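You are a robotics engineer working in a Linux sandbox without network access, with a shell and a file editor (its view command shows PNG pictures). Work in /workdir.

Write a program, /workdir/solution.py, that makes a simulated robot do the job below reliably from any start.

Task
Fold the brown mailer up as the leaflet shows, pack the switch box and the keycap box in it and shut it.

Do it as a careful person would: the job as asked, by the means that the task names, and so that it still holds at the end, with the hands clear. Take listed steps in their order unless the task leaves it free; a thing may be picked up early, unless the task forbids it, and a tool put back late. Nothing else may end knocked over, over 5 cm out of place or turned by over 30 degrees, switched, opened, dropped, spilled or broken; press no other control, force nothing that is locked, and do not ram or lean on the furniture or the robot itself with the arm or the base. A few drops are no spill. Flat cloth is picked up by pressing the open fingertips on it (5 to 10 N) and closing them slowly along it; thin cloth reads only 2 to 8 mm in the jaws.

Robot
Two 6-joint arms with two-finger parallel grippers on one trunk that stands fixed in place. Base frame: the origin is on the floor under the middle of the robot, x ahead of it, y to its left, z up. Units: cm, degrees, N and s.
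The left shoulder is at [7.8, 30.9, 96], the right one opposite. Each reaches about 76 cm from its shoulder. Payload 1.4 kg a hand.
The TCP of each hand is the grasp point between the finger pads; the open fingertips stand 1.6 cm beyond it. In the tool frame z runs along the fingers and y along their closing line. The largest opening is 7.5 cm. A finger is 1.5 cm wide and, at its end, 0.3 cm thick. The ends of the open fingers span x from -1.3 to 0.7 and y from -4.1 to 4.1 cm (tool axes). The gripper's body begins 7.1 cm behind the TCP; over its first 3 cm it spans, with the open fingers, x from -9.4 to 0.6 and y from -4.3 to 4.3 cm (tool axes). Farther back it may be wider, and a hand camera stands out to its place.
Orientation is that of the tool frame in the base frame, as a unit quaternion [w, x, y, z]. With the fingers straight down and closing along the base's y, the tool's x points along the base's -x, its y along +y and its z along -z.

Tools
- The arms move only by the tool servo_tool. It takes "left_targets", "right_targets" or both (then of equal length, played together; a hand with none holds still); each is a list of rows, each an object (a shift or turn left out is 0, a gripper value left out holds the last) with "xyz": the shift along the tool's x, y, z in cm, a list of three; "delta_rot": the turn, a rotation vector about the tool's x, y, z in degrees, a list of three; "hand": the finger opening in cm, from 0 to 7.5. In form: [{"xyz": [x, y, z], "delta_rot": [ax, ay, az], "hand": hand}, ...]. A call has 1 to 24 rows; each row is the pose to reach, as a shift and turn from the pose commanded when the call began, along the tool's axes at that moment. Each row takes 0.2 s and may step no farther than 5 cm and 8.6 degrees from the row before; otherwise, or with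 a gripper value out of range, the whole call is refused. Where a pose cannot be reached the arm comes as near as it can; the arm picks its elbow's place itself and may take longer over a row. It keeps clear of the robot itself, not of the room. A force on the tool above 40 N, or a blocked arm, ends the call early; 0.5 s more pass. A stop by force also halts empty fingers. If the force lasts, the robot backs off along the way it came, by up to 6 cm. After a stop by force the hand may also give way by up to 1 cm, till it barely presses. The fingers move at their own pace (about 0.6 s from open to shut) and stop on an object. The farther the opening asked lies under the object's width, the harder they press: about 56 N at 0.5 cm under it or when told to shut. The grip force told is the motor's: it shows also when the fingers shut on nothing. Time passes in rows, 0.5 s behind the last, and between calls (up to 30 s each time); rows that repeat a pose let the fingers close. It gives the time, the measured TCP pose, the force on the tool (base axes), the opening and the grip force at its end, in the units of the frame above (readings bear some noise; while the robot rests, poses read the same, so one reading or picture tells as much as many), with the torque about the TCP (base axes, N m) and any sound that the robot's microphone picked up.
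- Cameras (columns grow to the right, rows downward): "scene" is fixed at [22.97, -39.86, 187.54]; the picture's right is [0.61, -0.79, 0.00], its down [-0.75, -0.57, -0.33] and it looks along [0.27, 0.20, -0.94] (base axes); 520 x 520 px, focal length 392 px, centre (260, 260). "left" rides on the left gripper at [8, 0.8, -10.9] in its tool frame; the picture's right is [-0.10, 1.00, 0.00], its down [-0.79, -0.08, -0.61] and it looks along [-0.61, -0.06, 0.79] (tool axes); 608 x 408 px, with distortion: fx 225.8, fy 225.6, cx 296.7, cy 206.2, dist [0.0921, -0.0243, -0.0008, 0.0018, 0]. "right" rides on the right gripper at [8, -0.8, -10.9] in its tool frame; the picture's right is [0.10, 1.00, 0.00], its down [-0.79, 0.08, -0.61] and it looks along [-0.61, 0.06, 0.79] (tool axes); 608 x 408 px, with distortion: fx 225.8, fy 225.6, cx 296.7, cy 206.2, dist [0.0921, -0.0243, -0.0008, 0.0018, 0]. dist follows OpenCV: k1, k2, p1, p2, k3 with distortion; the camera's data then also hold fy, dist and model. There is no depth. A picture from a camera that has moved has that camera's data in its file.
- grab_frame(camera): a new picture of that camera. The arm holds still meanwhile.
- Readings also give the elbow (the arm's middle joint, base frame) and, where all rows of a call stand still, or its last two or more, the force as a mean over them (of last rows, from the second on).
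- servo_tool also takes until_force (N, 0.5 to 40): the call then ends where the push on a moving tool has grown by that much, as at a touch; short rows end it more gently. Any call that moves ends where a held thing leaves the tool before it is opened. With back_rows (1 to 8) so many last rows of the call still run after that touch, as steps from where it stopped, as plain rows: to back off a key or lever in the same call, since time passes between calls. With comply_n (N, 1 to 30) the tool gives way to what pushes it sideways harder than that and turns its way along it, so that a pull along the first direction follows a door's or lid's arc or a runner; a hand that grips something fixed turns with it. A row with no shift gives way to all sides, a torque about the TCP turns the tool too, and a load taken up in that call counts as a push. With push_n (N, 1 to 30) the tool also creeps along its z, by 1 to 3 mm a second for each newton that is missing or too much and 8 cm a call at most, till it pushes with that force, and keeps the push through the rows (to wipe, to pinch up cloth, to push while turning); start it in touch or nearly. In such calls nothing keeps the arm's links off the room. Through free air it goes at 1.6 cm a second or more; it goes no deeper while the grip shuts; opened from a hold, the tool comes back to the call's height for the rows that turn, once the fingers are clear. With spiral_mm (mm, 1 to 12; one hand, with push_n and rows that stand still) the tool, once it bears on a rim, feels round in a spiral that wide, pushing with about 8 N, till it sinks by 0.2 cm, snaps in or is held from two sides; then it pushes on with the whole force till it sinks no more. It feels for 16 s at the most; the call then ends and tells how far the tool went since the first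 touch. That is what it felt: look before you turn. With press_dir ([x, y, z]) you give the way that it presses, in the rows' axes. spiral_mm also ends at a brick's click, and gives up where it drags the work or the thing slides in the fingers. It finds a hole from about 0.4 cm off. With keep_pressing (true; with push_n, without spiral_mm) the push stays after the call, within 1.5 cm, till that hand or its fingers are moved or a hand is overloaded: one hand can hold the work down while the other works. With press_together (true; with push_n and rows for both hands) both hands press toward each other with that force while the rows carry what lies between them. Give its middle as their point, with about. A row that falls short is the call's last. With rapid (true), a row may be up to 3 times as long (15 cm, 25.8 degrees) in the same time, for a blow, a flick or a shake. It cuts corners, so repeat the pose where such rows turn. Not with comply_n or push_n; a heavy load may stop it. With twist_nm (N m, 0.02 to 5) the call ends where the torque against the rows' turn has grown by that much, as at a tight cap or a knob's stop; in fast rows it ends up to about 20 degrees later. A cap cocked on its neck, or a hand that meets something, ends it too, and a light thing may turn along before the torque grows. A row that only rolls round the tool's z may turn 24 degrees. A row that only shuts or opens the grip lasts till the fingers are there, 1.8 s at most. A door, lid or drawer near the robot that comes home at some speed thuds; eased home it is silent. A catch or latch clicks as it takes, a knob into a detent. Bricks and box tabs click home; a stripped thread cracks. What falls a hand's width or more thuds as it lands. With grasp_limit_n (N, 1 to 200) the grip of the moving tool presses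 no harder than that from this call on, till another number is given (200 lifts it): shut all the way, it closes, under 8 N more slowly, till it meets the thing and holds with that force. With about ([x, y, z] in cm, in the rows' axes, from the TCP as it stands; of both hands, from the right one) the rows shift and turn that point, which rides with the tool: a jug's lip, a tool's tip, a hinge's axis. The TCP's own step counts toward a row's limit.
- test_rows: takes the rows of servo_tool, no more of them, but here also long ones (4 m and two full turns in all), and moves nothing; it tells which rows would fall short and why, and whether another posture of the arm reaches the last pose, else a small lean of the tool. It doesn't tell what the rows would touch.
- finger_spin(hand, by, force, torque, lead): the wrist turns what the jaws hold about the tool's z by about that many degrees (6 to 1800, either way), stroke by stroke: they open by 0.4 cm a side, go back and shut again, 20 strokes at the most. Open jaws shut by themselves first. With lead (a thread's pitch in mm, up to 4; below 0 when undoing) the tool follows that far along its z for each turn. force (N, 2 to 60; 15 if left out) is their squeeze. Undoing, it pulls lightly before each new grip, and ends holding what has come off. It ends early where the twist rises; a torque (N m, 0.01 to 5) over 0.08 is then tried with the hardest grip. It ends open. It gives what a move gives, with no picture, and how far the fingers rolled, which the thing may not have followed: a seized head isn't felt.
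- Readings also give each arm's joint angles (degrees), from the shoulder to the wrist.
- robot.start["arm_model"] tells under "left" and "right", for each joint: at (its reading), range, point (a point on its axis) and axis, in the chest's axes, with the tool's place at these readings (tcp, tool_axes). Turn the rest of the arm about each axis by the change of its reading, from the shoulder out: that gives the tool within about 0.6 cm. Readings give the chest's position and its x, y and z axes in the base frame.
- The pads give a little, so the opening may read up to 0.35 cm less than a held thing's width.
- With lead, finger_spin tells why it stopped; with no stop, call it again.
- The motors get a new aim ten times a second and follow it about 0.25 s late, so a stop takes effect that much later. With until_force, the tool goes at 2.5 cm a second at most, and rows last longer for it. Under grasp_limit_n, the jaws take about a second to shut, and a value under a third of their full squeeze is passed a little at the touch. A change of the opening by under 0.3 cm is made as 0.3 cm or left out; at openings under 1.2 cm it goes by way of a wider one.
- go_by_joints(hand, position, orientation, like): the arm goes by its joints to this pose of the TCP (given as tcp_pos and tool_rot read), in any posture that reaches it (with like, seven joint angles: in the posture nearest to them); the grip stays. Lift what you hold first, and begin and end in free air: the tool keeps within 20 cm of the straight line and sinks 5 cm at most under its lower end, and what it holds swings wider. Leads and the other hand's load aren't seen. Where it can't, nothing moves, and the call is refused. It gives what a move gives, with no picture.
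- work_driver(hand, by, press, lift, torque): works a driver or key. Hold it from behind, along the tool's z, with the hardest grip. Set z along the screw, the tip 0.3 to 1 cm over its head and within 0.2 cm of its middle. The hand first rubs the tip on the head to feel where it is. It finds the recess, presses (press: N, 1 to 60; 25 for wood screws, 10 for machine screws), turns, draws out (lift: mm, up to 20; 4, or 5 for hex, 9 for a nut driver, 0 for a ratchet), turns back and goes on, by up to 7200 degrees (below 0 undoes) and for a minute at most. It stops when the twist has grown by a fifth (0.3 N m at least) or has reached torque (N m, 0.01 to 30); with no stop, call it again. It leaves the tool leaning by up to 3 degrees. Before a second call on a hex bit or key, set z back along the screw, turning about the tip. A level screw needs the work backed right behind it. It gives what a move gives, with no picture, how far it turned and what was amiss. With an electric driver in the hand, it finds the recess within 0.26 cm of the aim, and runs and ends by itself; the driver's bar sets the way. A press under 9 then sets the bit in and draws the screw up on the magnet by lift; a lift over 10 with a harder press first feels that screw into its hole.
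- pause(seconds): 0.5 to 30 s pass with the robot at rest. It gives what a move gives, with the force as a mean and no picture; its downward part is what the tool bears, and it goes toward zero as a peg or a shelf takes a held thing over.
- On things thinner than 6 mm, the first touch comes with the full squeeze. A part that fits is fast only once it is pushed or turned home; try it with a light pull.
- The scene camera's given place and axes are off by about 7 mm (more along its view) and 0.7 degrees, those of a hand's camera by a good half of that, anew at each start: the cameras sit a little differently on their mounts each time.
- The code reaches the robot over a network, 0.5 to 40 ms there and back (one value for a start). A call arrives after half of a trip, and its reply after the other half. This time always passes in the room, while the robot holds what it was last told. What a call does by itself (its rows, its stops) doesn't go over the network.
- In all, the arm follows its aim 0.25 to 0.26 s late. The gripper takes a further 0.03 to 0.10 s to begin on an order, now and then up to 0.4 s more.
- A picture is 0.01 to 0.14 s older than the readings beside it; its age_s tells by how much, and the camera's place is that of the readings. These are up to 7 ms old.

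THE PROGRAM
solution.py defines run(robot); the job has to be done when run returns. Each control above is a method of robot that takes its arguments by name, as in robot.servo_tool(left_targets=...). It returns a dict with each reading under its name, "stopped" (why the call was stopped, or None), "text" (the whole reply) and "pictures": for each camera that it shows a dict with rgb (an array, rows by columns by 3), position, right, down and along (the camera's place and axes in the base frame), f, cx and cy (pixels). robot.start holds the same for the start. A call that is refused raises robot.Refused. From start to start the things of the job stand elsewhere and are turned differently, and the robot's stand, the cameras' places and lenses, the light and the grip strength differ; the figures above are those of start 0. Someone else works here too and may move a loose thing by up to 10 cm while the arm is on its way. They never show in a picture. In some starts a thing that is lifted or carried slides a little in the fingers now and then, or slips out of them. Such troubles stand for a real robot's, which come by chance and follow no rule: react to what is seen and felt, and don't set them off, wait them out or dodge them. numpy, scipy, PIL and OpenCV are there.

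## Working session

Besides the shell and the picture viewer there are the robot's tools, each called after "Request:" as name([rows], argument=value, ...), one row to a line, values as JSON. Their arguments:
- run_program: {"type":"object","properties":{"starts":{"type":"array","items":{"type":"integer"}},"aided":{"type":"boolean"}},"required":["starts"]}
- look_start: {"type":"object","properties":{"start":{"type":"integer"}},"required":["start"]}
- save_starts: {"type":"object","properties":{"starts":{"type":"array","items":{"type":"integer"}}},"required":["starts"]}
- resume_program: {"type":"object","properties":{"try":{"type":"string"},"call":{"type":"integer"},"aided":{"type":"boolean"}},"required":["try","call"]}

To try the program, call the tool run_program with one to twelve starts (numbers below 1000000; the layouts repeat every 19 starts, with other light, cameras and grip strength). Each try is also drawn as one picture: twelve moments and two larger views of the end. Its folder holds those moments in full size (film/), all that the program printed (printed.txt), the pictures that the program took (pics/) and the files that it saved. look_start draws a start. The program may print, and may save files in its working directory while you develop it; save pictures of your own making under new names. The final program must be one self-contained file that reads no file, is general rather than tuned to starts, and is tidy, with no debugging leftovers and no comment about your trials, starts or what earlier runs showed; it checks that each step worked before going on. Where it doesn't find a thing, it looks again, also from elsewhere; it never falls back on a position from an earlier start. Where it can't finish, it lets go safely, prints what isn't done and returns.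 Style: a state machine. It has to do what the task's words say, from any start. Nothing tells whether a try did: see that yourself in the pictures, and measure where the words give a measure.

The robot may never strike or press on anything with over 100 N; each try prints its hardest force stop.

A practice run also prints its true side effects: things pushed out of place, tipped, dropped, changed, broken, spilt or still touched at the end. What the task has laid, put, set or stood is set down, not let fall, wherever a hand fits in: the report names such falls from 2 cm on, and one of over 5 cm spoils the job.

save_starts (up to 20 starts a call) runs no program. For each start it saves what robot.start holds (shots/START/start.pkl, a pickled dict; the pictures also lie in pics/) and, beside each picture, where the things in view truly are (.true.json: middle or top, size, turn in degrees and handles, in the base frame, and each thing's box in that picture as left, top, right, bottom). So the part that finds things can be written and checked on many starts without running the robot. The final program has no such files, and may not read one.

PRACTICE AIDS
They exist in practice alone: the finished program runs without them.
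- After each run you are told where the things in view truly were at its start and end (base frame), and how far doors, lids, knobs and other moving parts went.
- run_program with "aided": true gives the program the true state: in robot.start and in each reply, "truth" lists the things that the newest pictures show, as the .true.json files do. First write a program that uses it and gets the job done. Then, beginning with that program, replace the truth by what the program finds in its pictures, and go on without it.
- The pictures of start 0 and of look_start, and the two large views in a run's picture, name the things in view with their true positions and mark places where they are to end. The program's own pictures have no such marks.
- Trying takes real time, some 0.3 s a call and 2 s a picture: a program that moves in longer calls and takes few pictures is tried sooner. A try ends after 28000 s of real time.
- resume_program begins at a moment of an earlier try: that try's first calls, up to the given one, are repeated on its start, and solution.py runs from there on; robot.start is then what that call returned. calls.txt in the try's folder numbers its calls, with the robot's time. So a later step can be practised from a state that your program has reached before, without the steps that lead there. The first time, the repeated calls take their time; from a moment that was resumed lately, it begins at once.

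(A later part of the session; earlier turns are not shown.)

```bash
cd /workdir && sed -n 400,700p src/e_job.py
```

```text
            for wall in ("back", "front"):
                if hand.angle(wall + "_ear") < 62:
                    self.push_ear(hand, wall)
            self.approach(hand, Aim((-2, 15, 12), slant(25, 20), 5))
            if min(hand.angle("back_ear"), hand.angle("front_ear")) >= 62:
                return
        raise Setback("the ears don't stay folded")

    @staticmethod
    def clamp_grip(grip, z=0.45, down=0.0):
        return Aim((0.7, 8.55, z), slant(0, 36), grip, -down * UP)

    def clamp_ears(self, hand):
        """Pinch both ears of a side together, standing on the floor's edge."""
        over = self.clamp_grip(4.6, 1.8).shifted(0.2 * V, 4.6)
        hand.go(backed(over, 10), backed(over, 6), settle=True)
        hand.way_out = [backed(self.clamp_grip(3.5), 1), backed(self.clamp_grip(3.5), 10)]
        hand.go(over, speed=8)
        hand.go(self.clamp_grip(2.5, 0.8), self.clamp_grip(2.5, down=3), speed=2)
        hand.go(*gripping(self.clamp_grip(0, down=4), 0))
        self.check_pinch(hand, "the ears", 0.1, 0.75)
        hand.expect(3, back_ear=89, front_ear=89)

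    def right_back(self, hand, holder):
        """Push the lid till the back wall is upright, while the holder lets the ears slide."""
        def behind(angle, out=0.0):
            R = slant(48, 18)
            return Aim(vec(5.15, 7.3 + out, MID) + rot(V, -angle) @ vec(18.8, 0, -MID) + 4 * R[:, 2] - 0.65 * R[:, 0], R, 0)
        first = hand.angle("back") + 0.7 * hand.angle("lid") - 8
        hand.go(behind(first, 7), settle=True)
        self.rig.move({hand.name: hand.world(behind(first)),
                       holder.name: [holder.world(aim) for aim in gripping(self.clamp_grip(1.6, down=6), 1.6, 5)]}, 6)
        hand.go(behind(85), behind(100), speed=6)
        holder.go(*gripping(self.clamp_grip(0, down=4), 0, 5))
        hand.go(behind(84), behind(84, 7), speed=10)
        hand.expect(5, back=88, front=87, lid=8)

    def roll_side(self, hand, holder, hold):
        """Raise a side panel, roll it over the ears and down inside, and click its tab home."""
        def outside(angle):
            bend = max(angle - 90, 0)
            top = min(0.8 * bend, 88)
            r = np.interp(angle, [90, 130, 200, 227, 247], [3.8, 3.2, 3.2, 4, 5.1])
            off = np.interp(angle, [0, 40, 150, 180, 230], [0.8, 0.45, 0.35, 0.1, 0])
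            R = slant(np.interp(angle, [0, 40, 90, 180, 220], [45, 44, 30, 5, 0]), np.interp(angle, [0, 40, 90, 130], [5, 12, 30, 38]))
            force = np.interp(angle, [0, 20, 90, 105, 200, 247], [0, 1.2, 1.5, 2.8, 3.2, 2.5])
            return by_finger(hand.on("inner", -0.7, 15.32 + r, -off, outer=angle - bend, top=top, inner=bend - top), R,
                             np.interp(angle, [135, 175, 215, 247], [0, 7, 7, 4]), -1, force * vec(0, -polar(angle)[1], polar(angle)[0]))
        pivot, tilt = vec(0, 21, 0), rot(U, -8)
        under = Aim((0, 23.3, 1.3), slant(44, 5), 0)
        self.approach(hand, Aim((0, 24, 13), slant(44, 5), 0))
        holder.go(Aim(tilt @ (hold.p - pivot) + pivot, tilt @ hold.R, 0, hold.force), speed=5, settle=True)
        hand.go(under.shifted(2 * UP), settle=True)
        hand.go(under, under.shifted(-4.1 * V), speed=4)
        holder.go(hold, speed=4, settle=True)
        hand.go(*map(outside, (15, 30, 45, 60, 75, 90)), speed=5)
        hand.go(*map(outside, (110, 130, 150, 165, 180, 195, 210, 227, 237, 247)), speed=4)
        hand.expect(12, outer=90, top=82, inner=80)
        self.latch(hand)

    def latch(self, hand):
        """Squeeze the double wall and press it down till its tab clicks into the floor."""
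        def wall(z, grip, down=0.0):
            return Aim((-0.4, 8.5, z), slant(0, 38), grip, -down * UP)
        hand.way_out = [backed(wall(1, 3.5), 1), backed(wall(1, 3.5), 11)]
        for grip in (1.0, 1.05, 0.9, 1.1):
            self.rig.heard = ""
            hand.go(*gripping(wall(1.9, 2.2), 2.2, 2), *gripping(wall(1.9, grip), grip, 5))
            if "click" not in self.rig.heard:
                hand.go(wall(0.5, None, 6), speed=2)
            hand.go(*gripping(wall(1, 2.5), 2.5, 3))
            if "click" in self.rig.heard:
                hand.expect(1.5, outer=90, top=80, inner=99, front_ear=89, back_ear=89)
                hand.latched = True
                return
        raise Setback("the side wall's tab doesn't click in")

    def fold_sides(self):
        """Fold the four ears in and lock both side walls over them."""
        left, right = self.hands
        self.park(left)
        self.hold_front(right)
        right.way_out = [backed(self.front_grip(88, 3), 1), backed(self.front_grip(88, 3), 9)]
        right.go(self.front_grip(88))
        right.expect(3, front=88)
        self.carry(right, 0, self.front_grip(88))
        self.fold_ears(left)
        self.clamp_ears(left)
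        self.leave(right)
        right.go(Aim((-2, 17, 18), slant(40, 20), 0))
        self.fold_ears(right)
        self.right_back(right, left)
        self.roll_side(right, left, self.clamp_grip(0, down=3))
        right.go(*gripping(self.clamp_grip(0, 1, 2), 0, 5))
        self.check_pinch(right, "the right wall", 0.6, 1.2)
        self.leave(left)
        left.expect(10, back_ear=79, front_ear=80)
        self.roll_side(left, right, self.clamp_grip(0, 1, 2))
        self.leave(left)
        self.leave(right)
        self.park(*self.hands)

    # ------------------------------------------------------------ packing

    def turn(self, hand, yaw):
        """Turn the folded mailer by its front wall."""
        grip = self.front_grip(90, r=3.2)
        self.approach(hand, Aim((-9, 12, 16), crosswise(28), 2.6), backed(grip.shifted(0, 2.6), 9))
        hand.go(backed(grip.shifted(0, 2.6), 4.5), settle=True)
        hand.way_out = [backed(grip.shifted(0, 2.4), 1), backed(grip.shifted(0, 2.4), 9), Aim((-9, 12, 16), crosswise(28), 2.6)]
        hand.go(grip.shifted(0), *gripping(grip, 0), speed=7)
        self.check_pinch(hand, "the front wall")
        self.carry(hand, yaw, grip)
        self.leave(hand)

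    def pack(self, index):
        """Turn the mailer so that the wrist clears its lid, and lay a box in its middle."""
        box, hand = self.boxes[index], self.hands[index]
        self.park(self.other(hand))
        if abs(self.mailer.pose[2] - hand.sign * TURN) > 6:
            self.turn(hand, hand.sign * TURN)
        self.pick(box, hand)
        hand.travel(self.box_grip(box, box.pose, 7), speed=12)
        below = BOARD + box.HEIGHT * sum(other.packed for other in self.boxes)

        def over(u, v, z, tilt):
            return Aim((u, v, z + 0.85), rot(V, -tilt) @ crosswise(22))
        self.approach(hand, over(-6, 14, 9, 15), over(-2, 4, 9, 15))
        self.check_box(box, hand)
        hand.go(over(0, 0, 7.5, 8), settle=True)
        self.set_down(box, hand, hand.world(over(0, 0, below, 5)))
        box.packed = True
        hand.go(over(-3, 4, 11, 15), over(-6, 14, 13, 15))

    # ------------------------------------------------------------ the lid

    def hold_side(self, hand):
        def wall(grip, z, u=-2.2, down=0.0):
            return Aim((u, 8.5, z), slant(0, 48), grip, -down * UP)
        self.approach(hand, wall(3.2, 12, -6))
        hand.go(wall(3.2, 8, -3.5), settle=True)
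        hand.way_out = [wall(3.2, 4.5), wall(3.2, 9.2, -4.2), wall(3.2, 13.2, -8.2)]
        hand.go(wall(3.2, 4.2), *gripping(wall(0, 4.2), 0), wall(0, 4.2, down=3), speed=8)
        self.check_pinch(hand, "the side wall", 0.6, 1.2)

    def bend_wing(self, hand):
        """Pinch a wing and swing it in."""
        def wing(angle, grip=0, lid=0.0):
            return Aim(hand.on("wing", 15.6, 9.65, MID, wing=angle, lid=lid), rot(V, 1 - lid) @ lean(angle - 90, 52, angle - 90), grip)
        self.approach(hand, backed(wing(hand.angle("wing"), 4, hand.angle("lid")), 12))
        first = wing(hand.angle("wing"), 4, hand.angle("lid"))
        hand.go(backed(first, 6), settle=True)
        hand.go(first, *gripping(first, 0), speed=8)
        self.check_pinch(hand, "the wing")
        hand.go(*map(wing, np.linspace(hand.angle("wing"), 110, 9)[1:]), speed=4)
        hand.go(wing(100), wing(80), wing(60), *gripping(wing(60), 3, 3), backed(wing(60, 3), 8), speed=8)
        hand.expect(15, wing=55)
        hand.expect(4, lid=2)

    def squash_wing(self, hand):
        """Sweep a wing flat onto the lid between the jaws, so that it springs back to square."""
        def astride(v, grip, force=0.0, behind=0.7):
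            return by_finger(hand.on("lid", 16.6, v, MID - behind, lid=0), rot(V, 1) @ crosswise(65), grip, 1, (0, -force, 0))
        self.approach(hand, backed(astride(13, 3.9), 6))
        hand.go(astride(13, 3.9), settle=True)
        for v, force in ((9.5, 1), (8, 5), (6.5, 5), (5, 3)):
            hand.push(astride(v, 3.9, force))
        hand.relax()
        hand.go(*(astride(4.5, grip, behind=0.3) for grip in (3, 2, 1, 0, 0, 0, 0)))
        self.check_pinch(hand, "the lid and its wing", 0.35, 1.0)
        hand.go(*(astride(4.5, grip, behind=0.6) for grip in (1.5, 3, 4.5, 6, 7, 7)))
        hand.go(astride(13, 7), backed(astride(13, 7), 5))
        hand.expect(12, wing=93)
        self.look(hand)

    def bend_flap(self, hand):
        """Pinch the tuck flap from the side and swing it over."""
        def flap(angle, lid, grip=0, force=0.0):
            return Aim(hand.on("flap", 23.23, 4.6, MID, flap=angle, lid=lid), rot(V, 2 - angle - lid) @ crosswise(68), grip, (force, 0, 0))
        self.approach(hand, backed(flap(hand.angle("flap"), hand.angle("lid"), 4), 12))
        start, lid = hand.angle("flap"), hand.angle("lid")
        hand.go(backed(flap(start, lid, 4), 7), settle=True)
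        hand.go(flap(start, lid, 4), *gripping(flap(start, lid), 0), speed=8)
        self.check_pinch(hand, "the tuck flap")
        hand.go(*(flap(angle, np.interp(angle, [0, 50], [lid, -12]), force=min(angle / 20, 4.5))
                  for angle in np.linspace(start, 100, 8)[1:]), speed=4)
        hand.go(flap(75, -6), flap(50, 1), *gripping(flap(50, 1), 3, 3), backed(flap(50, 1, 3), 8), speed=8)
        hand.expect(15, flap=48)
        hand.expect(5, lid=1)
        self.look(hand)

    def fold_wing(self, index):
        """Fold a wing in, and with the second one the tuck flap, while the other hand holds the mailer."""
        hand = self.hands[index]
        holder = self.other(hand)
        if abs(self.mailer.pose[2]) > 10:
            turner = self.left if self.mailer.pose[2] > 0 else self.right
            self.park(self.other(turner))
            self.turn(turner, 0)
        self.park(hand)
        self.hold_side(holder)
        if hand.angle("wing") < 42:
            self.bend_wing(hand)
        if hand.angle("wing") < 84:
            self.squash_wing(hand)
        if min(hand.angle("wing"), holder.angle("wing")) >= 84 and hand.angle("flap") < 38:
            self.bend_flap(hand)
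        self.leave(holder)

    def shut(self):
        """Bring the lid down with the flap drawn in between the jaws, and press it home."""
        hand, watcher = self.right, self.left

        def hooked(lid, flap, pitch, down=0.0):
            return by_finger(hand.on("flap", 24.33, 1.5, lid=lid, flap=flap), rot(V, -pitch) @ crosswise(42), 7.4, -1, -down * UP)

        def caged(lid, flap, along):
            front = hand.on("flap", 24.33, 1.5, lid=lid, flap=flap)
            span = hand.on("lid", 11 + along, 1.5, lid=lid) - front
            return by_finger(front, rot(V, -np.degrees(np.arctan2(span[2], span[0]))) @ crosswise(42), min(np.linalg.norm(span), 7.4), -1)
        watcher.go(Aim((-6, 20, 16), crosswise(50), 7), Aim((2, 22, 12), crosswise(50), 7))
        self.look(watcher, hand)
        first = hooked(hand.angle("lid"), hand.angle("flap"), 15).shifted(0.25 * U, 7.4)
        hand.go(first.shifted(vec(-2, 12, 4), 7.4), first.shifted(vec(-2, 6, 3)), first.shifted(UP), settle=True)
        for step in ((4, 60, 15, 1), (12, 67, 10, 1.5), (22, 70, 2, 1.5), (32, 72, -6, 1)):
            hand.push(hooked(*step))
        for step in ((37, 82, 4.6), (40, 92, 4), (42, 102, 3.7), (45, 113, 3.7), (55, 113, 5), (65, 112, 6.3)):
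            hand.push(caged(*step), speed=3, tries=2)
            hand.expect(9, lid=step[0], flap=step[1])
            self.look(watcher)
        for lid, grip, pitch, down in ((71, 5.5, 18, 2), (79, 7.4, 8, 5), (90, 7.4, 0, 8)):
            hand.push(by_finger(hand.on("lid", 17.5, 1.5, lid=lid), rot(V, -pitch) @ crosswise(42), grip, 1, -down * UP), speed=2, tries=2)
        hand.relax()
        hand.go(hand.here().shifted(8 * UP), Aim((2, 20, 14), crosswise(50), 7))
        hand.expect(15, lid=90, flap=88)
        self.look(watcher, hand)

    # ------------------------------------------------------------ the state machine

    def next_state(self):
        """The first step that isn't done, by what is known of the mailer and the boxes."""
        mailer, fold = self.mailer, self.mailer.fold
        if not self.cleared:
            return ("clear_table",)
        if not (self.left.latched and self.right.latched):
            if fold["front"] < 18:
                off = np.abs(mailer.pose - (*self.spot, -5) - (0.5, 0, 0))
                return ("place",) if (off > (3, 4, 15)).any() else ("lift_front",)
            if fold["back"] < 55:
                return ("fold_front",) if fold["front"] < 66 else ("fold_back",)
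            return ("fold_sides",)
        for index, box in enumerate(self.boxes):
            if not box.packed:
                return ("pack", index)
        if fold["lid"] > 84:
            return None
        for index, hand in enumerate(self.hands):
            if hand.angle("wing") < 84:
                return ("fold_wing", index)
        return ("fold_wing", 1) if fold["flap"] < 38 else ("shut",)

    def step(self):
        name, *arguments = self.state
        self.tries[self.state] = self.tries.get(self.state, 0) + 1
        if self.tries[self.state] > self.TRIES.get(name, 4):
            self.state = None
            return
        self.state = getattr(self, name)(*arguments) or self.next_state()

    def run(self):
        while self.state:
            self.step()
        self.park(*self.hands)


def run(robot):
    Job(robot).run()
```

```bash
cd /workdir && cat src/c_vision.py
```

```text
# ---------------------------------------------------------------- pictures

FINGER = np.array([(x, y, -h) for h, far, thick in ((-0.3, -0.9, 0.4), (2.5, -2.9, 0.9), (5.2, -5.6, 1.9), (7, -9.6, 2.7), (8, -9.6, 2.7))
                   for x in (far, 0.9) for y in (-0.2, thick)])
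HAND_BLOCKS = [np.array([(x, y, z) for x in xs for y in ys for z in zs], float) for xs, ys, zs in (
    ((-9.8, 1.0), (-4.9, 4.9), (-10.8, -7.6)), ((-8.5, -0.5), (-4, 4), (-25, -10.5)), ((0, 9.8), (-2.2, 2.2), (-14.5, -11)))]
WIDE = (30, 25, 20, 14, 10, 7, 5, 4, 3)       # how far edges are sought, in pixels, round by round
CELLS = np.dstack([*np.meshgrid(np.arange(100.0), np.arange(-60, 61.0), indexing="ij"), np.full((100, 121), TABLE)])


def climb(score, x, steps, halvings):
    """A local best of score, by steps along each axis that halve when none gains."""
    x, best = np.array(x, float), score(x)
    for scale in 0.5 ** np.arange(halvings + 1):
        for _ in range(12):
            value, k = max((score(x + d), k) for k, d in enumerate(scale * np.vstack([steps, -steps])))
            if value <= best:
                break
            best, x = value, x + scale * np.vstack([steps, -steps])[k]
    return best, x


class View:
    """A hand camera's picture, undistorted and turned into colour maps, with the camera's pose."""

    def __init__(self, eye, picture, arms):
        self.eye, self.f, self.centre = eye, picture["f"], vec(picture["cx"], picture["cy"])
        self.q = eye.joints(picture)
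        self.R, self.t, _ = eye.pose(self.q)
        lens = np.array([[self.f, 0, self.centre[0]], [0, picture.get("fy", self.f), self.centre[1]], [0, 0, 1]])
        plain = lens.copy()
        plain[1, 1] = self.f
        self.shape = picture["rgb"].shape[:2]
        warp = cv2.initUndistortRectifyMap(lens, np.array(picture.get("dist", np.zeros(5)), float), None, plain,
                                           self.shape[::-1], cv2.CV_32FC1)
        rgb = cv2.remap(np.float32(picture["rgb"]), *warp, cv2.INTER_LINEAR, borderMode=cv2.BORDER_REPLICATE)
        known = (warp[0] > 1) & (warp[0] < self.shape[1] - 2) & (warp[1] > 1) & (warp[1] < self.shape[0] - 2)
        self.open = known = known & ~self.robot_mask(arms)
        log = np.log(cv2.GaussianBlur(rgb, (0, 0), 0.8) + 6)
        tint = np.dstack([log[..., 0] - log[..., 1], log[..., 1] - log[..., 2]])
        self.light = log[..., 1] - np.percentile(log[known, 1], 75)
        if eye.grey is None:
            eye.grey = self.table_tint(tint, known)
        self.red, self.yellow = np.float32(tint - eye.grey).transpose(2, 0, 1)
        self.brown = 1.7 * self.red + 2.56 * self.yellow             # 0 on the table, 1 on the card
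        other = np.abs(0.83 * self.red - 0.55 * self.yellow) > 0.11 + 0.04 * np.abs(self.brown)
        self.known = known & ((self.light > -0.9) | (self.brown > 0.6) | other)
        self.card = np.float32(np.where(other | (self.brown > 3), 0, np.clip(self.brown, 0, 1)))
        self.table = (np.abs(self.brown) < 0.4) & ~other & (self.light > -0.6)
        self.layers = np.dstack([self.card, self.light, self.known]).astype(np.float32)
        self.votes = np.clip(4 * self.card - 2.4, -1, 1) * self.known
        rows, columns = np.indices(self.shape)
        ground = self.on_plane(np.dstack([columns, rows]), TABLE)
        self.votes[(ground[..., 0] < 33) & (self.votes > 0)] = 0         # the wooden floor is as brown as the card
        self.votes = np.float32(self.votes[::2, ::2])

    def project(self, points):
        c = (points - self.t) @ self.R
        return self.centre + self.f * c[..., :2] / np.maximum(c[..., 2:], np.maximum(0.5, 0.1 * np.abs(c[..., :2]).max(-1, keepdims=True)))

    def on_plane(self, pixels, z):
        """Where the pixels' rays meet a level plane; rays that don't, end far off."""
        rays = np.concatenate([(pixels - self.centre) / self.f, np.ones_like(pixels[..., :1])], -1) @ self.R.T
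        return self.t + rays * (z - self.t[2]) / np.minimum(rays[..., 2:], -0.01)

    def sample(self, image, points):
        """The image at the points (an array of rows); 0 outside it."""
        pixels = np.float32(self.project(points))
        return cv2.remap(np.float32(image), pixels[..., 0], pixels[..., 1], cv2.INTER_LINEAR)

    def hull(self, points, mask=None):
        mask = np.zeros(self.shape, np.uint8) if mask is None else mask
        if ((points - self.t) @ self.R[:, 2]).max() > 1:
            cv2.fillConvexPoly(mask, cv2.convexHull(np.int32(np.round(8 * self.project(points)))), 1, shift=3)
        return mask

    def robot_mask(self, arms):
        mask = np.zeros(self.shape, np.uint8)
        for arm in arms.values():
            own = arm is self.eye.arm
            tip = arm.pose()
            for part in [(FINGER + (0, arm.gap / 2, 0)) * (1, s, 1) for s in (1, -1)] + HAND_BLOCKS[:1 if own else 3]:
                self.hull(part @ tip.R.T + tip.p, mask)
        return cv2.dilate(mask, np.ones((7, 7), np.uint8)) > 0

    def table_tint(self, tint, known):
        """The colour of the bare table, taken as the greyest third of what lies around the work."""
        grid = np.dstack(np.meshgrid(np.arange(34, 72.0), np.arange(-24, 36.0), [TABLE]))
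        tints = self.sample(tint, grid)[self.sample(known & (self.light > -0.6), grid) > 0.99]
        order = np.argsort(tints.sum(1))
        return np.median(tints[order[len(order) // 10:len(order) // 3]], 0)

    def coloured(self, colour):
        if colour == "yellow":
            return self.open & (self.yellow > 0.65) & (self.red < 0.35 * self.yellow) & (self.red > -0.1)
        return self.open & (self.yellow < -0.16) & (self.red > 0.04)

    def overlap(self, polygons):
        """How much more card than other things the polygons cover."""
        mask = np.zeros(self.votes.shape, np.uint8)
        for polygon in polygons:
            cv2.fillPoly(mask, [np.int32(4 * self.project(polygon))], 1, shift=3)
        return cv2.mean(self.votes, mask)[0] * cv2.countNonZero(mask)


class Eye:
    """A hand's camera and how it truly sits on the hand."""

    def __init__(self, arm, picture):
        self.arm, self.grey, self.error = arm, None, np.zeros(6)
        p, R, _ = arm.fk(arm.q)
        self.mount = R.T @ self.axes(picture), R.T @ (picture["position"] - p)

    @staticmethod
    def axes(picture):
        return square(np.column_stack([picture["right"], picture["down"], picture["along"]]))

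    def joints(self, picture):
        R = self.axes(picture) @ self.mount[0].T
        return self.arm.ik(picture["position"] - R @ self.mount[1], R, self.arm.q, -0.05)[0]

    def pose(self, q):
        """The camera's axes and place, and how they change with the joints' offsets and the mount's error."""
        p, R, J = self.arm.fk(q + self.arm.offset)
        t = p + R @ (self.mount[1] + self.error[:3])
        J[:3] += np.cross(J[3:].T, t - p).T
        return R @ exp_rot(self.error[3:]) @ self.mount[0], t, np.hstack([J, np.kron(np.eye(2), R)])


def first_hit(R, t, eye, points):
    """How far the rays from the eye through the points go till they meet a panel."""
    origin = np.einsum("kji,kj->ki", R, eye - t)
    rays = points - eye
    rays = (rays / np.linalg.norm(rays, axis=1, keepdims=True)) @ R
    depth = -origin[:, 2:] / np.where(np.abs(rays[..., 2]) < 1e-6, 1e-6, rays[..., 2])
    hit = panel_at(origin[:, None, :2] + depth[..., None] * rays[..., :2]) == np.arange(len(R))[:, None]
    return np.where(hit & (depth > 0), depth, np.inf).min(0)


class Edges:
    """The mailer's edges as a view should show them, matched with the edges that it does show."""

    def __init__(self, mailer, view, reach):
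        R, t = mailer.placed()
        facing = np.sign(np.einsum("ki,ki->k", R[:, :, 2], view.t - t))
        points = np.einsum("nij,nj->ni", R[RIM_PANEL], np.c_[RIM, MID * facing[RIM_PANEL]]) + t[RIM_PANEL]
        outward = np.einsum("nij,nj->ni", R[RIM_PANEL, :, :2], RIM_NORMAL)
        along = np.cross(R[RIM_PANEL, :, 2], outward)
        distance = np.linalg.norm(points - view.t, axis=1)
        ray = (points - view.t) / distance[:, None]
        side = np.cross(along, ray)
        length = np.linalg.norm(side, axis=1) + 1e-6
        side *= (np.sign(np.einsum("ni,ni->n", side, outward)) / length)[:, None]
        bend = np.abs([90] + list(mailer.fold.values()) + [90])[RIM_CREASE]
        keep = (view.sample(view.known, points[None])[0] > 0) & (bend > 20)
        keep &= first_hit(R, t, view.t, points) > distance - np.where(RIM_CREASE < 0, 0.05, 0.3)
        self.weight = np.minimum(1, 0.5 * length * view.f / distance / 4)[keep]
        self.points, self.side, self.distance, self.panel = points[keep], side[keep], distance[keep], RIM_PANEL[keep]
        self.outline = np.isinf(first_hit(R, t, view.t, self.points + 0.5 * self.side))
        dark_cut = ((RIM_CREASE < 0) & (np.einsum("ni,ni->n", outward, ray) < -0.25))[keep]
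        self.offset, self.strength, self.clear = np.zeros((3, len(self.points)))
        if keep.any():
            self.match(view, reach, dark_cut)

    def match(self, view, reach, dark_cut):
        """Find the best step in the picture across each edge, within reach pixels."""
        steps = np.arange(-int(reach) - 3, int(reach) + 4.0)
        layers = view.sample(view.layers, self.points[:, None] + steps[:, None] * (self.side * self.distance[:, None] / view.f)[:, None])
        card, light, known = layers.transpose(2, 0, 1)
        known = (known[:, :-4] > 0.9) & (known[:, 4:] > 0.9)
        fade, drop = card[:, :-4] - card[:, 4:], light[:, :-4] - light[:, 4:]
        sharp = light[:, 1:-3] - light[:, 3:-1]
        inner = np.where(dark_cut[:, None], sharp, np.abs(sharp)) * 5 * np.minimum(card[:, :-4], card[:, 4:])
        rim = np.maximum(1.6 * fade + 0.3 * np.minimum(np.abs(drop), 1) * (fade > 0.15), dark_cut[:, None] * 2.5 * sharp * card[:, :-4])
        response = np.where(self.outline[:, None], rim, inner) * known
        steps = steps[2:-2]
        k = 1 + (np.tanh(response) * np.exp(-0.5 * (steps / reach) ** 2))[:, 1:-1].argmax(1)
        a, b, c = (response[np.arange(len(k)), k + i] for i in (-1, 0, 1))
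        self.offset = steps[k] + np.clip(0.5 * (a - c) / np.minimum(a - 2 * b + c, -1e-3), -1, 1)
        self.strength, self.clear = np.clip(b, 0, 1), known[:, len(steps) // 2]

    def score(self):
        return self.weight @ (self.strength - 0.35 * self.clear)


class Sight:
    """Finds the mailer and the boxes in the hands' pictures."""

    SPREAD = np.r_[np.radians([1, 1.2, 1.5, 2.5, 2.5, 2.5]), [0.4] * 3, np.radians([0.45] * 3)]    # of a calibration
    SWAY = np.r_[[0.12] * 3, np.radians([0.35] * 3)]                                             # of a camera's pose after it

    def __init__(self, rig):
        self.rig = rig
        self.eyes = {h: Eye(rig.arms[h], rig.robot.start["pictures"][h]) for h in HANDS}

    def view(self, hand):
        return View(self.eyes[hand], self.rig.robot.grab_frame(camera=hand)["pictures"][hand], self.rig.arms)

    def search(self, mailer, views, xs, ys, yaws):
        """The poses at which the mailer's outline covers the most card, the best first, from a grid of guesses."""
        trial = Mailer(0, 0, 0)
        trial.fold = mailer.fold
        shape = trial.polygons()

        def score(pose):
            R, t = rot(UP, pose[2]), vec(*pose[:2], 0)
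            polygons = [p @ R.T + t for p in shape]
            return sum(view.overlap(polygons) for view in views)
        seeds = [max(((x, y, yaw) for x in xs for y in ys), key=score) for yaw in yaws]
        found = sorted((climb(score, seed, np.diag([2.0, 2.0, 8.0]), 2) for seed in seeds), key=lambda f: -f[0])
        poses = []
        for _, pose in found:
            if all(np.abs(wrap(pose - other) / (2, 2, 8)).max() > 1 for other in poses):
                poses.append(pose)
        return poses

    def fit(self, mailer, views, slack, loose, reaches, sway=1.0, learn=False):
        """Draw the mailer's edges onto those seen, moving its pose, its loose creases and the cameras.

        slack is how far the pose may be off, and loose the same for creases; with learn the hands are calibrated too.
        Gives the share of the outline that was found.
        """
        creases, eyes = list(loose), list(self.eyes.values())
        own, size = 3 + len(creases), 3 + len(creases) + 6 * len(views) + 24 * learn
        spread = np.r_[slack, list(loose.values())]
        state = lambda: np.r_[mailer.pose, [mailer.fold[c] for c in creases]]
        prior = state()
        carried = np.array([[c in lineage(name) for c in creases] for name in NAMES], float).reshape(len(NAMES), -1)
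        for reach in reaches:
            H, g = np.zeros((size, size)), np.zeros(size)

            def add(columns, J, error, weight):
                H[np.ix_(columns, columns)] += J.T @ (J * weight[:, None])
                g[columns] += J.T @ (weight * error)
            add(np.arange(own), np.eye(own), prior - state(), spread ** -2.0)
            R, t = mailer.placed()
            found = seen = 0
            for i, view in enumerate(views):
                e, columns = Edges(mailer, view, reach), own + 6 * i + np.arange(6)
                pull = e.side * (view.f / e.distance)[:, None]
                J = [pull[:, 0], pull[:, 1], np.radians(np.cross(e.points - t[0], pull)[:, 2])]
                for j, crease in enumerate(creases):
                    k, (_, pivot, away, _) = NAMES.index(crease), PANELS[crease]
                    J.append(np.radians(np.cross(e.points - t[k] - R[k, :, :2] @ pivot, pull) @ R[k, :, :2] @ (away[1], -away[0]))
                             * carried[e.panel, j])
                J = np.column_stack(J + [-pull, -np.cross(e.points - view.t, pull)])
                weight = e.weight * (e.strength > 0.3) * e.strength * np.where(e.outline, 1, 0.5)
                weight /= (1 + (e.offset / (0.6 * reach)) ** 2) ** 2 * (4 + (0.4 * view.f / e.distance) ** 2)
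                add(np.r_[np.arange(own), columns], J, e.offset, weight)
                found += e.weight @ (e.outline * (e.strength > 0.4) * (np.abs(e.offset) < 1 + 0.25 * view.f / e.distance))
                seen += e.weight @ (e.outline * e.clear)
                axes, place, change = view.eye.pose(view.q)
                J = np.eye(6)
                if learn:
                    J, columns = np.hstack([J, -change]), np.r_[columns, size - 24 + 12 * eyes.index(view.eye) + np.arange(12)]
                add(columns, J, np.r_[place - view.t, log_rot(axes @ view.R.T)], (sway * self.SWAY) ** -2.0)
            if learn:
                add(np.arange(size - 24, size), np.eye(24), -np.concatenate([np.r_[eye.arm.offset, eye.error] for eye in eyes]),
                    np.tile(self.SPREAD, 2) ** -2.0)
            step = np.linalg.solve(H, g)
            mailer.pose = mailer.pose + step[:3]
            for crease, change in zip(creases, step[3:]):
                mailer.fold[crease] += change
            for view, twist in zip(views, step[own:].reshape(-1, 6)):
                view.t, view.R = view.t + twist[:3], exp_rot(twist[3:]) @ view.R
            if learn:
                for eye, change in zip(eyes, step[-24:].reshape(2, 12)):
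                    eye.arm.offset, eye.error = eye.arm.offset + change[:6], eye.error + change[6:]
        self.doubt = dict(zip(["x", "y", "yaw"] + creases, np.sqrt(np.diag(np.linalg.inv(H)))))
        return found / (seen + 10)

    def track(self, mailer, views, slack):
        """Follow the mailer from what is known of it; gives the share of its outline that was found."""
        self.fit(mailer, views, slack, {c: min(s, 8) for c, s in mailer.doubt.items()}, (16, 12, 8, 6))
        for crease in [c for c in CREASES if mailer.doubt.get(c, 0) > 8]:
            self.scan(mailer, views, crease)
        return self.fit(mailer, views, slack, {c: min(s, 8) for c, s in mailer.doubt.items()}, (8, 6, 4, 3, 3))

    def scan(self, mailer, views, crease):
        """Try a crease at the angles that it may have, and keep the one that the pictures bear out."""
        guess, spread = mailer.fold[crease], mailer.doubt[crease]

        def score(angle):
            mailer.fold[crease] = angle
            return sum(Edges(mailer, view, 4).score() for view in views) - ((angle - guess) / spread) ** 2
        mailer.fold[crease] = max(guess + np.arange(-2.5 * spread, 2.5 * spread + 1, 4), key=score)

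    def find_box(self, box, views):
        """The box's pose from the patch of its colour that fits its shape best, or None."""
        found = [(0.72, None)]
        for view in views:
            patches = cv2.morphologyEx(np.uint8(view.coloured(box.colour)), cv2.MORPH_OPEN, np.ones((2, 2), np.uint8))
            count, labels = cv2.connectedComponents(cv2.dilate(patches, np.ones((7, 7), np.uint8)))
            for k in range(1, count):
                pixels = np.argwhere((labels == k) & (patches > 0))[:, ::-1]
                middle = view.on_plane(pixels.mean(0), box.base + box.HEIGHT / 2)
                if len(pixels) < 60 or not (22 < middle[0] < 78 and abs(middle[1]) < 58):
                    continue
                patch = cv2.fillConvexPoly(np.zeros(view.shape, np.uint8), cv2.convexHull(np.int32(pixels)), 1)
                shown = np.uint8(view.open)

                def score(pose):
                    shape = view.hull(box.corners(pose))
                    union = cv2.countNonZero((shape | patch) & shown) + 0.15 * cv2.countNonZero(shape & ~shown)
                    return cv2.countNonZero(shape & patch & shown) / union
                seed = max((vec(*middle[:2], yaw) for yaw in range(0, 180, 20)), key=score)
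                found.append(climb(score, seed, np.diag([1.0, 1.0, 10.0]), 3))
        return max(found, key=lambda f: f[0])[1]

    def bare_table(self, views):
        """A map of the cells where the pictures show the table top."""
        votes = sum(view.sample(view.open * (view.table - 0.6 * ~view.table), CELLS) for view in views)
        return votes > 0.3
```

```bash
cd /workdir && cat dev/spy.py dev/mk dev/lg dev/sub.py dev/st.py dev/lib.py; wc -l dev/mock3.py dev/hand.py; ls dev; ls runs | tail -5
```

```text
import pickle,io,traceback,copy,time,sys
LOG=open('log.txt','w')
def log(*a): print(*a,file=LOG,flush=True)
np.set_printoptions(suppress=True,linewidth=200,precision=1)
TN={'front wall':'front','back wall':'back','lid':'lid','tuck flap':'flap'}
for _s,_t in (('left','+'),('right','-')):
    TN.update({f'{_s} outer wall':'outer'+_t,f'{_s} wall top':'top'+_t,f'{_s} inner wall':'inner'+_t,f'{_s} front ear':'front_ear'+_t,f'{_s} back ear':'back_ear'+_t,f'{_s} lid wing':'wing'+_t})
AB={'front':'F','back':'B','lid':'L','flap':'T'}
for _t in '+-': AB.update({'outer'+_t:'o'+_t,'top'+_t:'t'+_t,'inner'+_t:'i'+_t,'front_ear'+_t:'fe'+_t,'back_ear'+_t:'be'+_t,'wing'+_t:'w'+_t})
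def fm(v): return ','.join('%.1f'%x for x in v)
class Spy:
    def __init__(s,r,n=0):
        s.r=r; s.n=n; s.start=r.start; s.Refused=r.Refused; s.T={}; s.note(r.start); s.shown={}; s.pics=[]; s.trace=open('trace.txt','w')
    def note(s,r):
        for t in r.get('truth') or []: s.T[t['name']]=t
        if r.get('truth'): s.fresh={t['name'] for t in r['truth']}
    def folds(s): return {TN[n[13:]]:t['now'] for n,t in s.T.items() if n[13:] in TN and n in s.fresh}
    def pose(s):
        t=s.T['brown mailer']; return vec(*t['centre'][:2],wrap(t['yaw']+90))
    def tsum(s,full=False):
        t=s.T.get('brown mailer')
        if not t: return ''
        o=f"M{t['centre'][0]},{t['centre'][1]},{wrap(t['yaw']+90):.0f}"+(f" t{t['tilt']}" if t['tilt'] else '')
        for k,v in sorted(s.folds().items()):
            if abs(v-s.shown.get(k,0))>1.6 or full and abs(v)>1.6 and k[:3] not in('top',): o+=f" {AB[k]}={v:.0f}"; s.shown[k]=v
        return o
    def __getattr__(s,k):
        f=getattr(s.r,k)
        def g(**a):
            s.n+=1; r=f(**a); s.note(r)
            if k=='grab_frame': s.pics.append((s.n,a['camera']))
            odd=[l[:150] for l in r['text'].split('\n') if not l.startswith(('left_','right_','time_s','chest','left joints allow','right joints allow','stops so far','taken','grasp limit','The grip')) and l]
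            if odd: log('  call',s.n,odd)
            fr=sys._getframe(1); nm=[]
            while fr:
                if isinstance(fr.f_locals.get('self'),Job) and fr.f_code.co_name in Job.__dict__ and fr.f_code.co_name not in('step','run'): nm.append(f'{fr.f_code.co_name}:{fr.f_lineno}')
                fr=fr.f_back
            o=''
            if k=='servo_tool':
                for h in JOB.hands:
                    if h.name+'_targets' in a:
                        arm=copy.copy(h.arm); arm.read(r); p=h.local(arm.pose()).p
                        o+=f" {h.name[0]}({fm(p)}) e({fm(p-h.here().p)}) g{arm.gap:.2f}"
            print(s.n,nm[0] if nm else '',k[:4] if k!='servo_tool' else '',o,s.tsum(),file=s.trace,flush=True)
            return r
        return g
CLS=dict(Job=Job,Rig=Rig,Arm=Arm,Aim=Aim,Hand=Hand,Sight=Sight,Eye=Eye,View=View,Mailer=Mailer,Box=Box)
def dumps(o):
    b=io.BytesIO(); p=pickle.Pickler(b); p.persistent_id=lambda x: 'robot' if isinstance(x,Spy) else x.__name__ if isinstance(x,type) and x.__name__ in CLS else None
    p.dump(o); return b.getvalue()
def loads(b,robot=None):
    u=pickle.Unpickler(io.BytesIO(b)); u.persistent_load=lambda k: robot if k=='robot' else CLS[k]; return u.load()
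_track=Sight.track
def track(S,m,views,slack):
    spy=JOB.robot; rec=dumps(dict(m=m,slack=slack,eyes=S.eyes,pics=spy.pics[-len(views):],pose=spy.T and spy.pose()+getattr(S,"OFF",0),fold=spy.folds(),state=JOB.state)); t0=time.time()
    q=_track(S,m,views,slack); o=f"  look {spy.n} {''.join(v.eye.arm.name[0] for v in views)} q{q:.2f}"
    if spy.T:
        open(f'look{spy.n:03d}.pk','wb').write(rec)
        d=m.pose-spy.pose()-getattr(S,'OFF',0); d[2]=wrap(d[2]); bad=np.abs(d/(.8,.8,3)).max()>1; o+=f" d{fm(d)}"+'!'*int(bad)
        if bad and CHEAT: m.pose=spy.pose()+getattr(S,'OFF',0)
        for c,v in spy.folds().items():
            e=m.fold[c]-v
            if abs(e)>5: o+=f" {AB[c]}{m.fold[c]:.0f}/{v:.0f}"+'!'*int(abs(e)>9)
            if abs(e)>9 and CHEAT: m.fold[c]=v; m.doubt.setdefault(c,5)
        if CHEAT: m.doubt={c:min(s,5) for c,s in m.doubt.items()}; q=max(q,.9)
    else: o+=' '+fm(m.pose)+''.join(f' {AB[c]}{m.fold[c]:.0f}' for c in m.doubt if m.doubt[c]>2)
    log(o); return q
Sight.track=track
_find=Sight.find_box
def find(S,box,views):
    p=_find(S,box,views); t=JOB.robot.T.get(box.name)
    log('  box',JOB.robot.n,box.name[:3],None if p is None else fm(p) if not t else 'd'+fm([*(p[:2]-t['centre'][:2]),(p[2]-t['yaw']+90)%180-90])); return p
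Sight.find_box=find
_fit=Sight.fit
def fit(S,m,views,*a,**k):
    q=_fit(S,m,views,*a,**k)
    if k.get('learn'):
        if JOB.robot.T: S.OFF=m.pose-JOB.robot.pose(); S.OFF[2]=wrap(S.OFF[2]); log('  off',fm(S.OFF))
        log('  calib',len(views),'q%.2f'%q,'pose',fm(m.pose),'sway',fm(10*np.percentile([np.linalg.norm(v.eye.pose(v.q)[1]-v.t) for v in views],[50,100])),'mm',fm(np.percentile([np.degrees(np.linalg.norm(log_rot(v.eye.pose(v.q)[0]@v.R.T))) for v in views],[50,100])),'deg')
        log('   ',*[fm(np.degrees(e.arm.offset))+' mount '+fm(e.error[:3]*10) for e in S.eyes.values()])
    elif k.get('sway',1)>5 and q<.75: log('  weak',JOB.robot.n,round(q,2))
    return q
Sight.fit=fit
_step=Job.step
def step(J):
    spy=J.robot; log('==',*J.state,'call',spy.n,'t%.0f'%J.rig.reply['time_s'],spy.tsum(True))
    if J.state[0]!='calibrate': open(f'st{spy.n:03d}.st','wb').write(dumps((J,spy.n,spy.T)))
    if J.state[0]==UNTIL: J.state=None; return
    _step(J)
Job.step=step
def run(robot):
    global JOB
    spy=Spy(robot)
    if STATE:
        JOB,spy.n,T=loads(STATE,spy); spy.T={**T,**spy.T}; JOB.rig.reply=robot.start
    else: JOB=Job(spy)
    try: globals().get('XP',Job.run)(JOB); log('END',spy.n,spy.tsum(True),*[f"{b.name[:3]} {fm(spy.T[b.name]['centre'])}" for b in JOB.boxes if b.name in spy.T])
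    except Exception as e:
        log('FAIL',spy.n,type(e).__name__,str(e)[:150],[f'{f.name}:{f.lineno}' for f in traceback.extract_tb(e.__traceback__)[4:]],spy.tsum(True))
        for c in ('left','right','scene'): robot.grab_frame(camera=c)
#!/bin/bash
# mk CHEAT UNTIL [statefile] [experiment]
cd /workdir; cat src/[a-z]_*.py dev/spy.py $4 > solution.py
python3 - "$@" >> solution.py <<'P'
import sys
a=sys.argv[1:]+['']*3
print('CHEAT=',int(a[0] or 0)); print('UNTIL=',repr(a[1])); print('STATE=',open(a[2],'rb').read() if a[2] else None)
P
python3 -m py_compile solution.py
#!/bin/bash
# lg N : logs of the last N runs
cd /workdir; for R in $(ls -d runs/* | tail -${1:-1}); do echo "#### $R"; grep -E "${2:-.}" $R/log.txt | cut -c1-260 | tr '\n' '|' | sed 's/|==/\n==/g; s/|FAIL/\nFAIL/; s/|END/\nEND/; s/|  */| /g'; echo; done
def sub(f,a,b):
    f={'a':'src/a_motion.py','b':'src/b_model.py','c':'src/c_vision.py','d':'src/d_hand.py','e':'src/e_job.py','spy':'dev/spy.py'}.get(f,f)
    s=open(f).read(); assert s.count(a)==1,(f,a,s.count(a)); open(f,'w').write(s.replace(a,b))
def redef(f,name,new):
    """replace method `name` (4-space indent) by new text"""
    import re
    f={'a':'src/a_motion.py','b':'src/b_model.py','c':'src/c_vision.py','d':'src/d_hand.py','e':'src/e_job.py'}.get(f,f)
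    s=open(f).read(); m=list(re.finditer(r'(    @staticmethod\n)?    def '+name+r'\(.*?\n(?=\n?(    def |    @|    # --|\n\S|\n\n|\Z))',s,re.S)); assert len(m)==1,(name,len(m))
    m=m[0]; open(f,'w').write(s[:m.start()]+new.strip('\n')+'\n'+s[m.end():])
# load a job state offline
import pickle,io
exec(open('/workdir/dev/lib.py').read())
for _f in ('d_hand','e_job'): exec(compile(open(f'/workdir/src/{_f}.py').read(),_f+'.py','exec'))
def loads(b):
    u=pickle.Unpickler(io.BytesIO(b)); u.persistent_load=lambda k: None if k=='robot' else globals()[k]; return u.load()
def load(f): return loads(open(f,'rb').read())
import pickle,json,glob,sys,time,os,numpy as np,cv2
np.set_printoptions(suppress=True,linewidth=200,precision=2)
for _f in ('a_motion','b_model','c_vision'): exec(compile(open(f'/workdir/src/{_f}.py').read(),_f+'.py','exec'))
sys.path.insert(0,'/workdir/dev')
from mont import mont
class Stub:
    def __init__(s,start): s.start=start
def draw(view,mailer=None,rgb=None,reach=3):
    im=np.uint8(np.clip(np.exp(np.dstack([view.light-view.yellow,view.light,view.light+view.red]))*150,0,255))
    im[~view.known]=im[~view.known]//2+np.uint8([50,0,0])
    if mailer is not None:
        e=Edges(mailer,view,reach)
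        for p,o,s,c in zip(view.project(e.points),e.outline,e.strength,e.clear):
            cv2.circle(im,(int(p[0]*8),int(p[1]*8)),8,((0,255,0) if o else (255,255,0)) if s>.35 else ((0,0,255) if c else (128,128,128)),-1,shift=3)
    return im
  73 dev/mock3.py
  26 dev/hand.py
  99 total
fr.py
fr2.py
fr3.py
hand.py
kin.py
kinc.py
lg
lib.py
mk
mock.py
mock2.py
mock3.py
model0.py
mont.py
old
plan.py
see
spy.py
st.py
sub.py
xp2.py
062_start14
062_start15
062_start9
063_start9
064_start14
```

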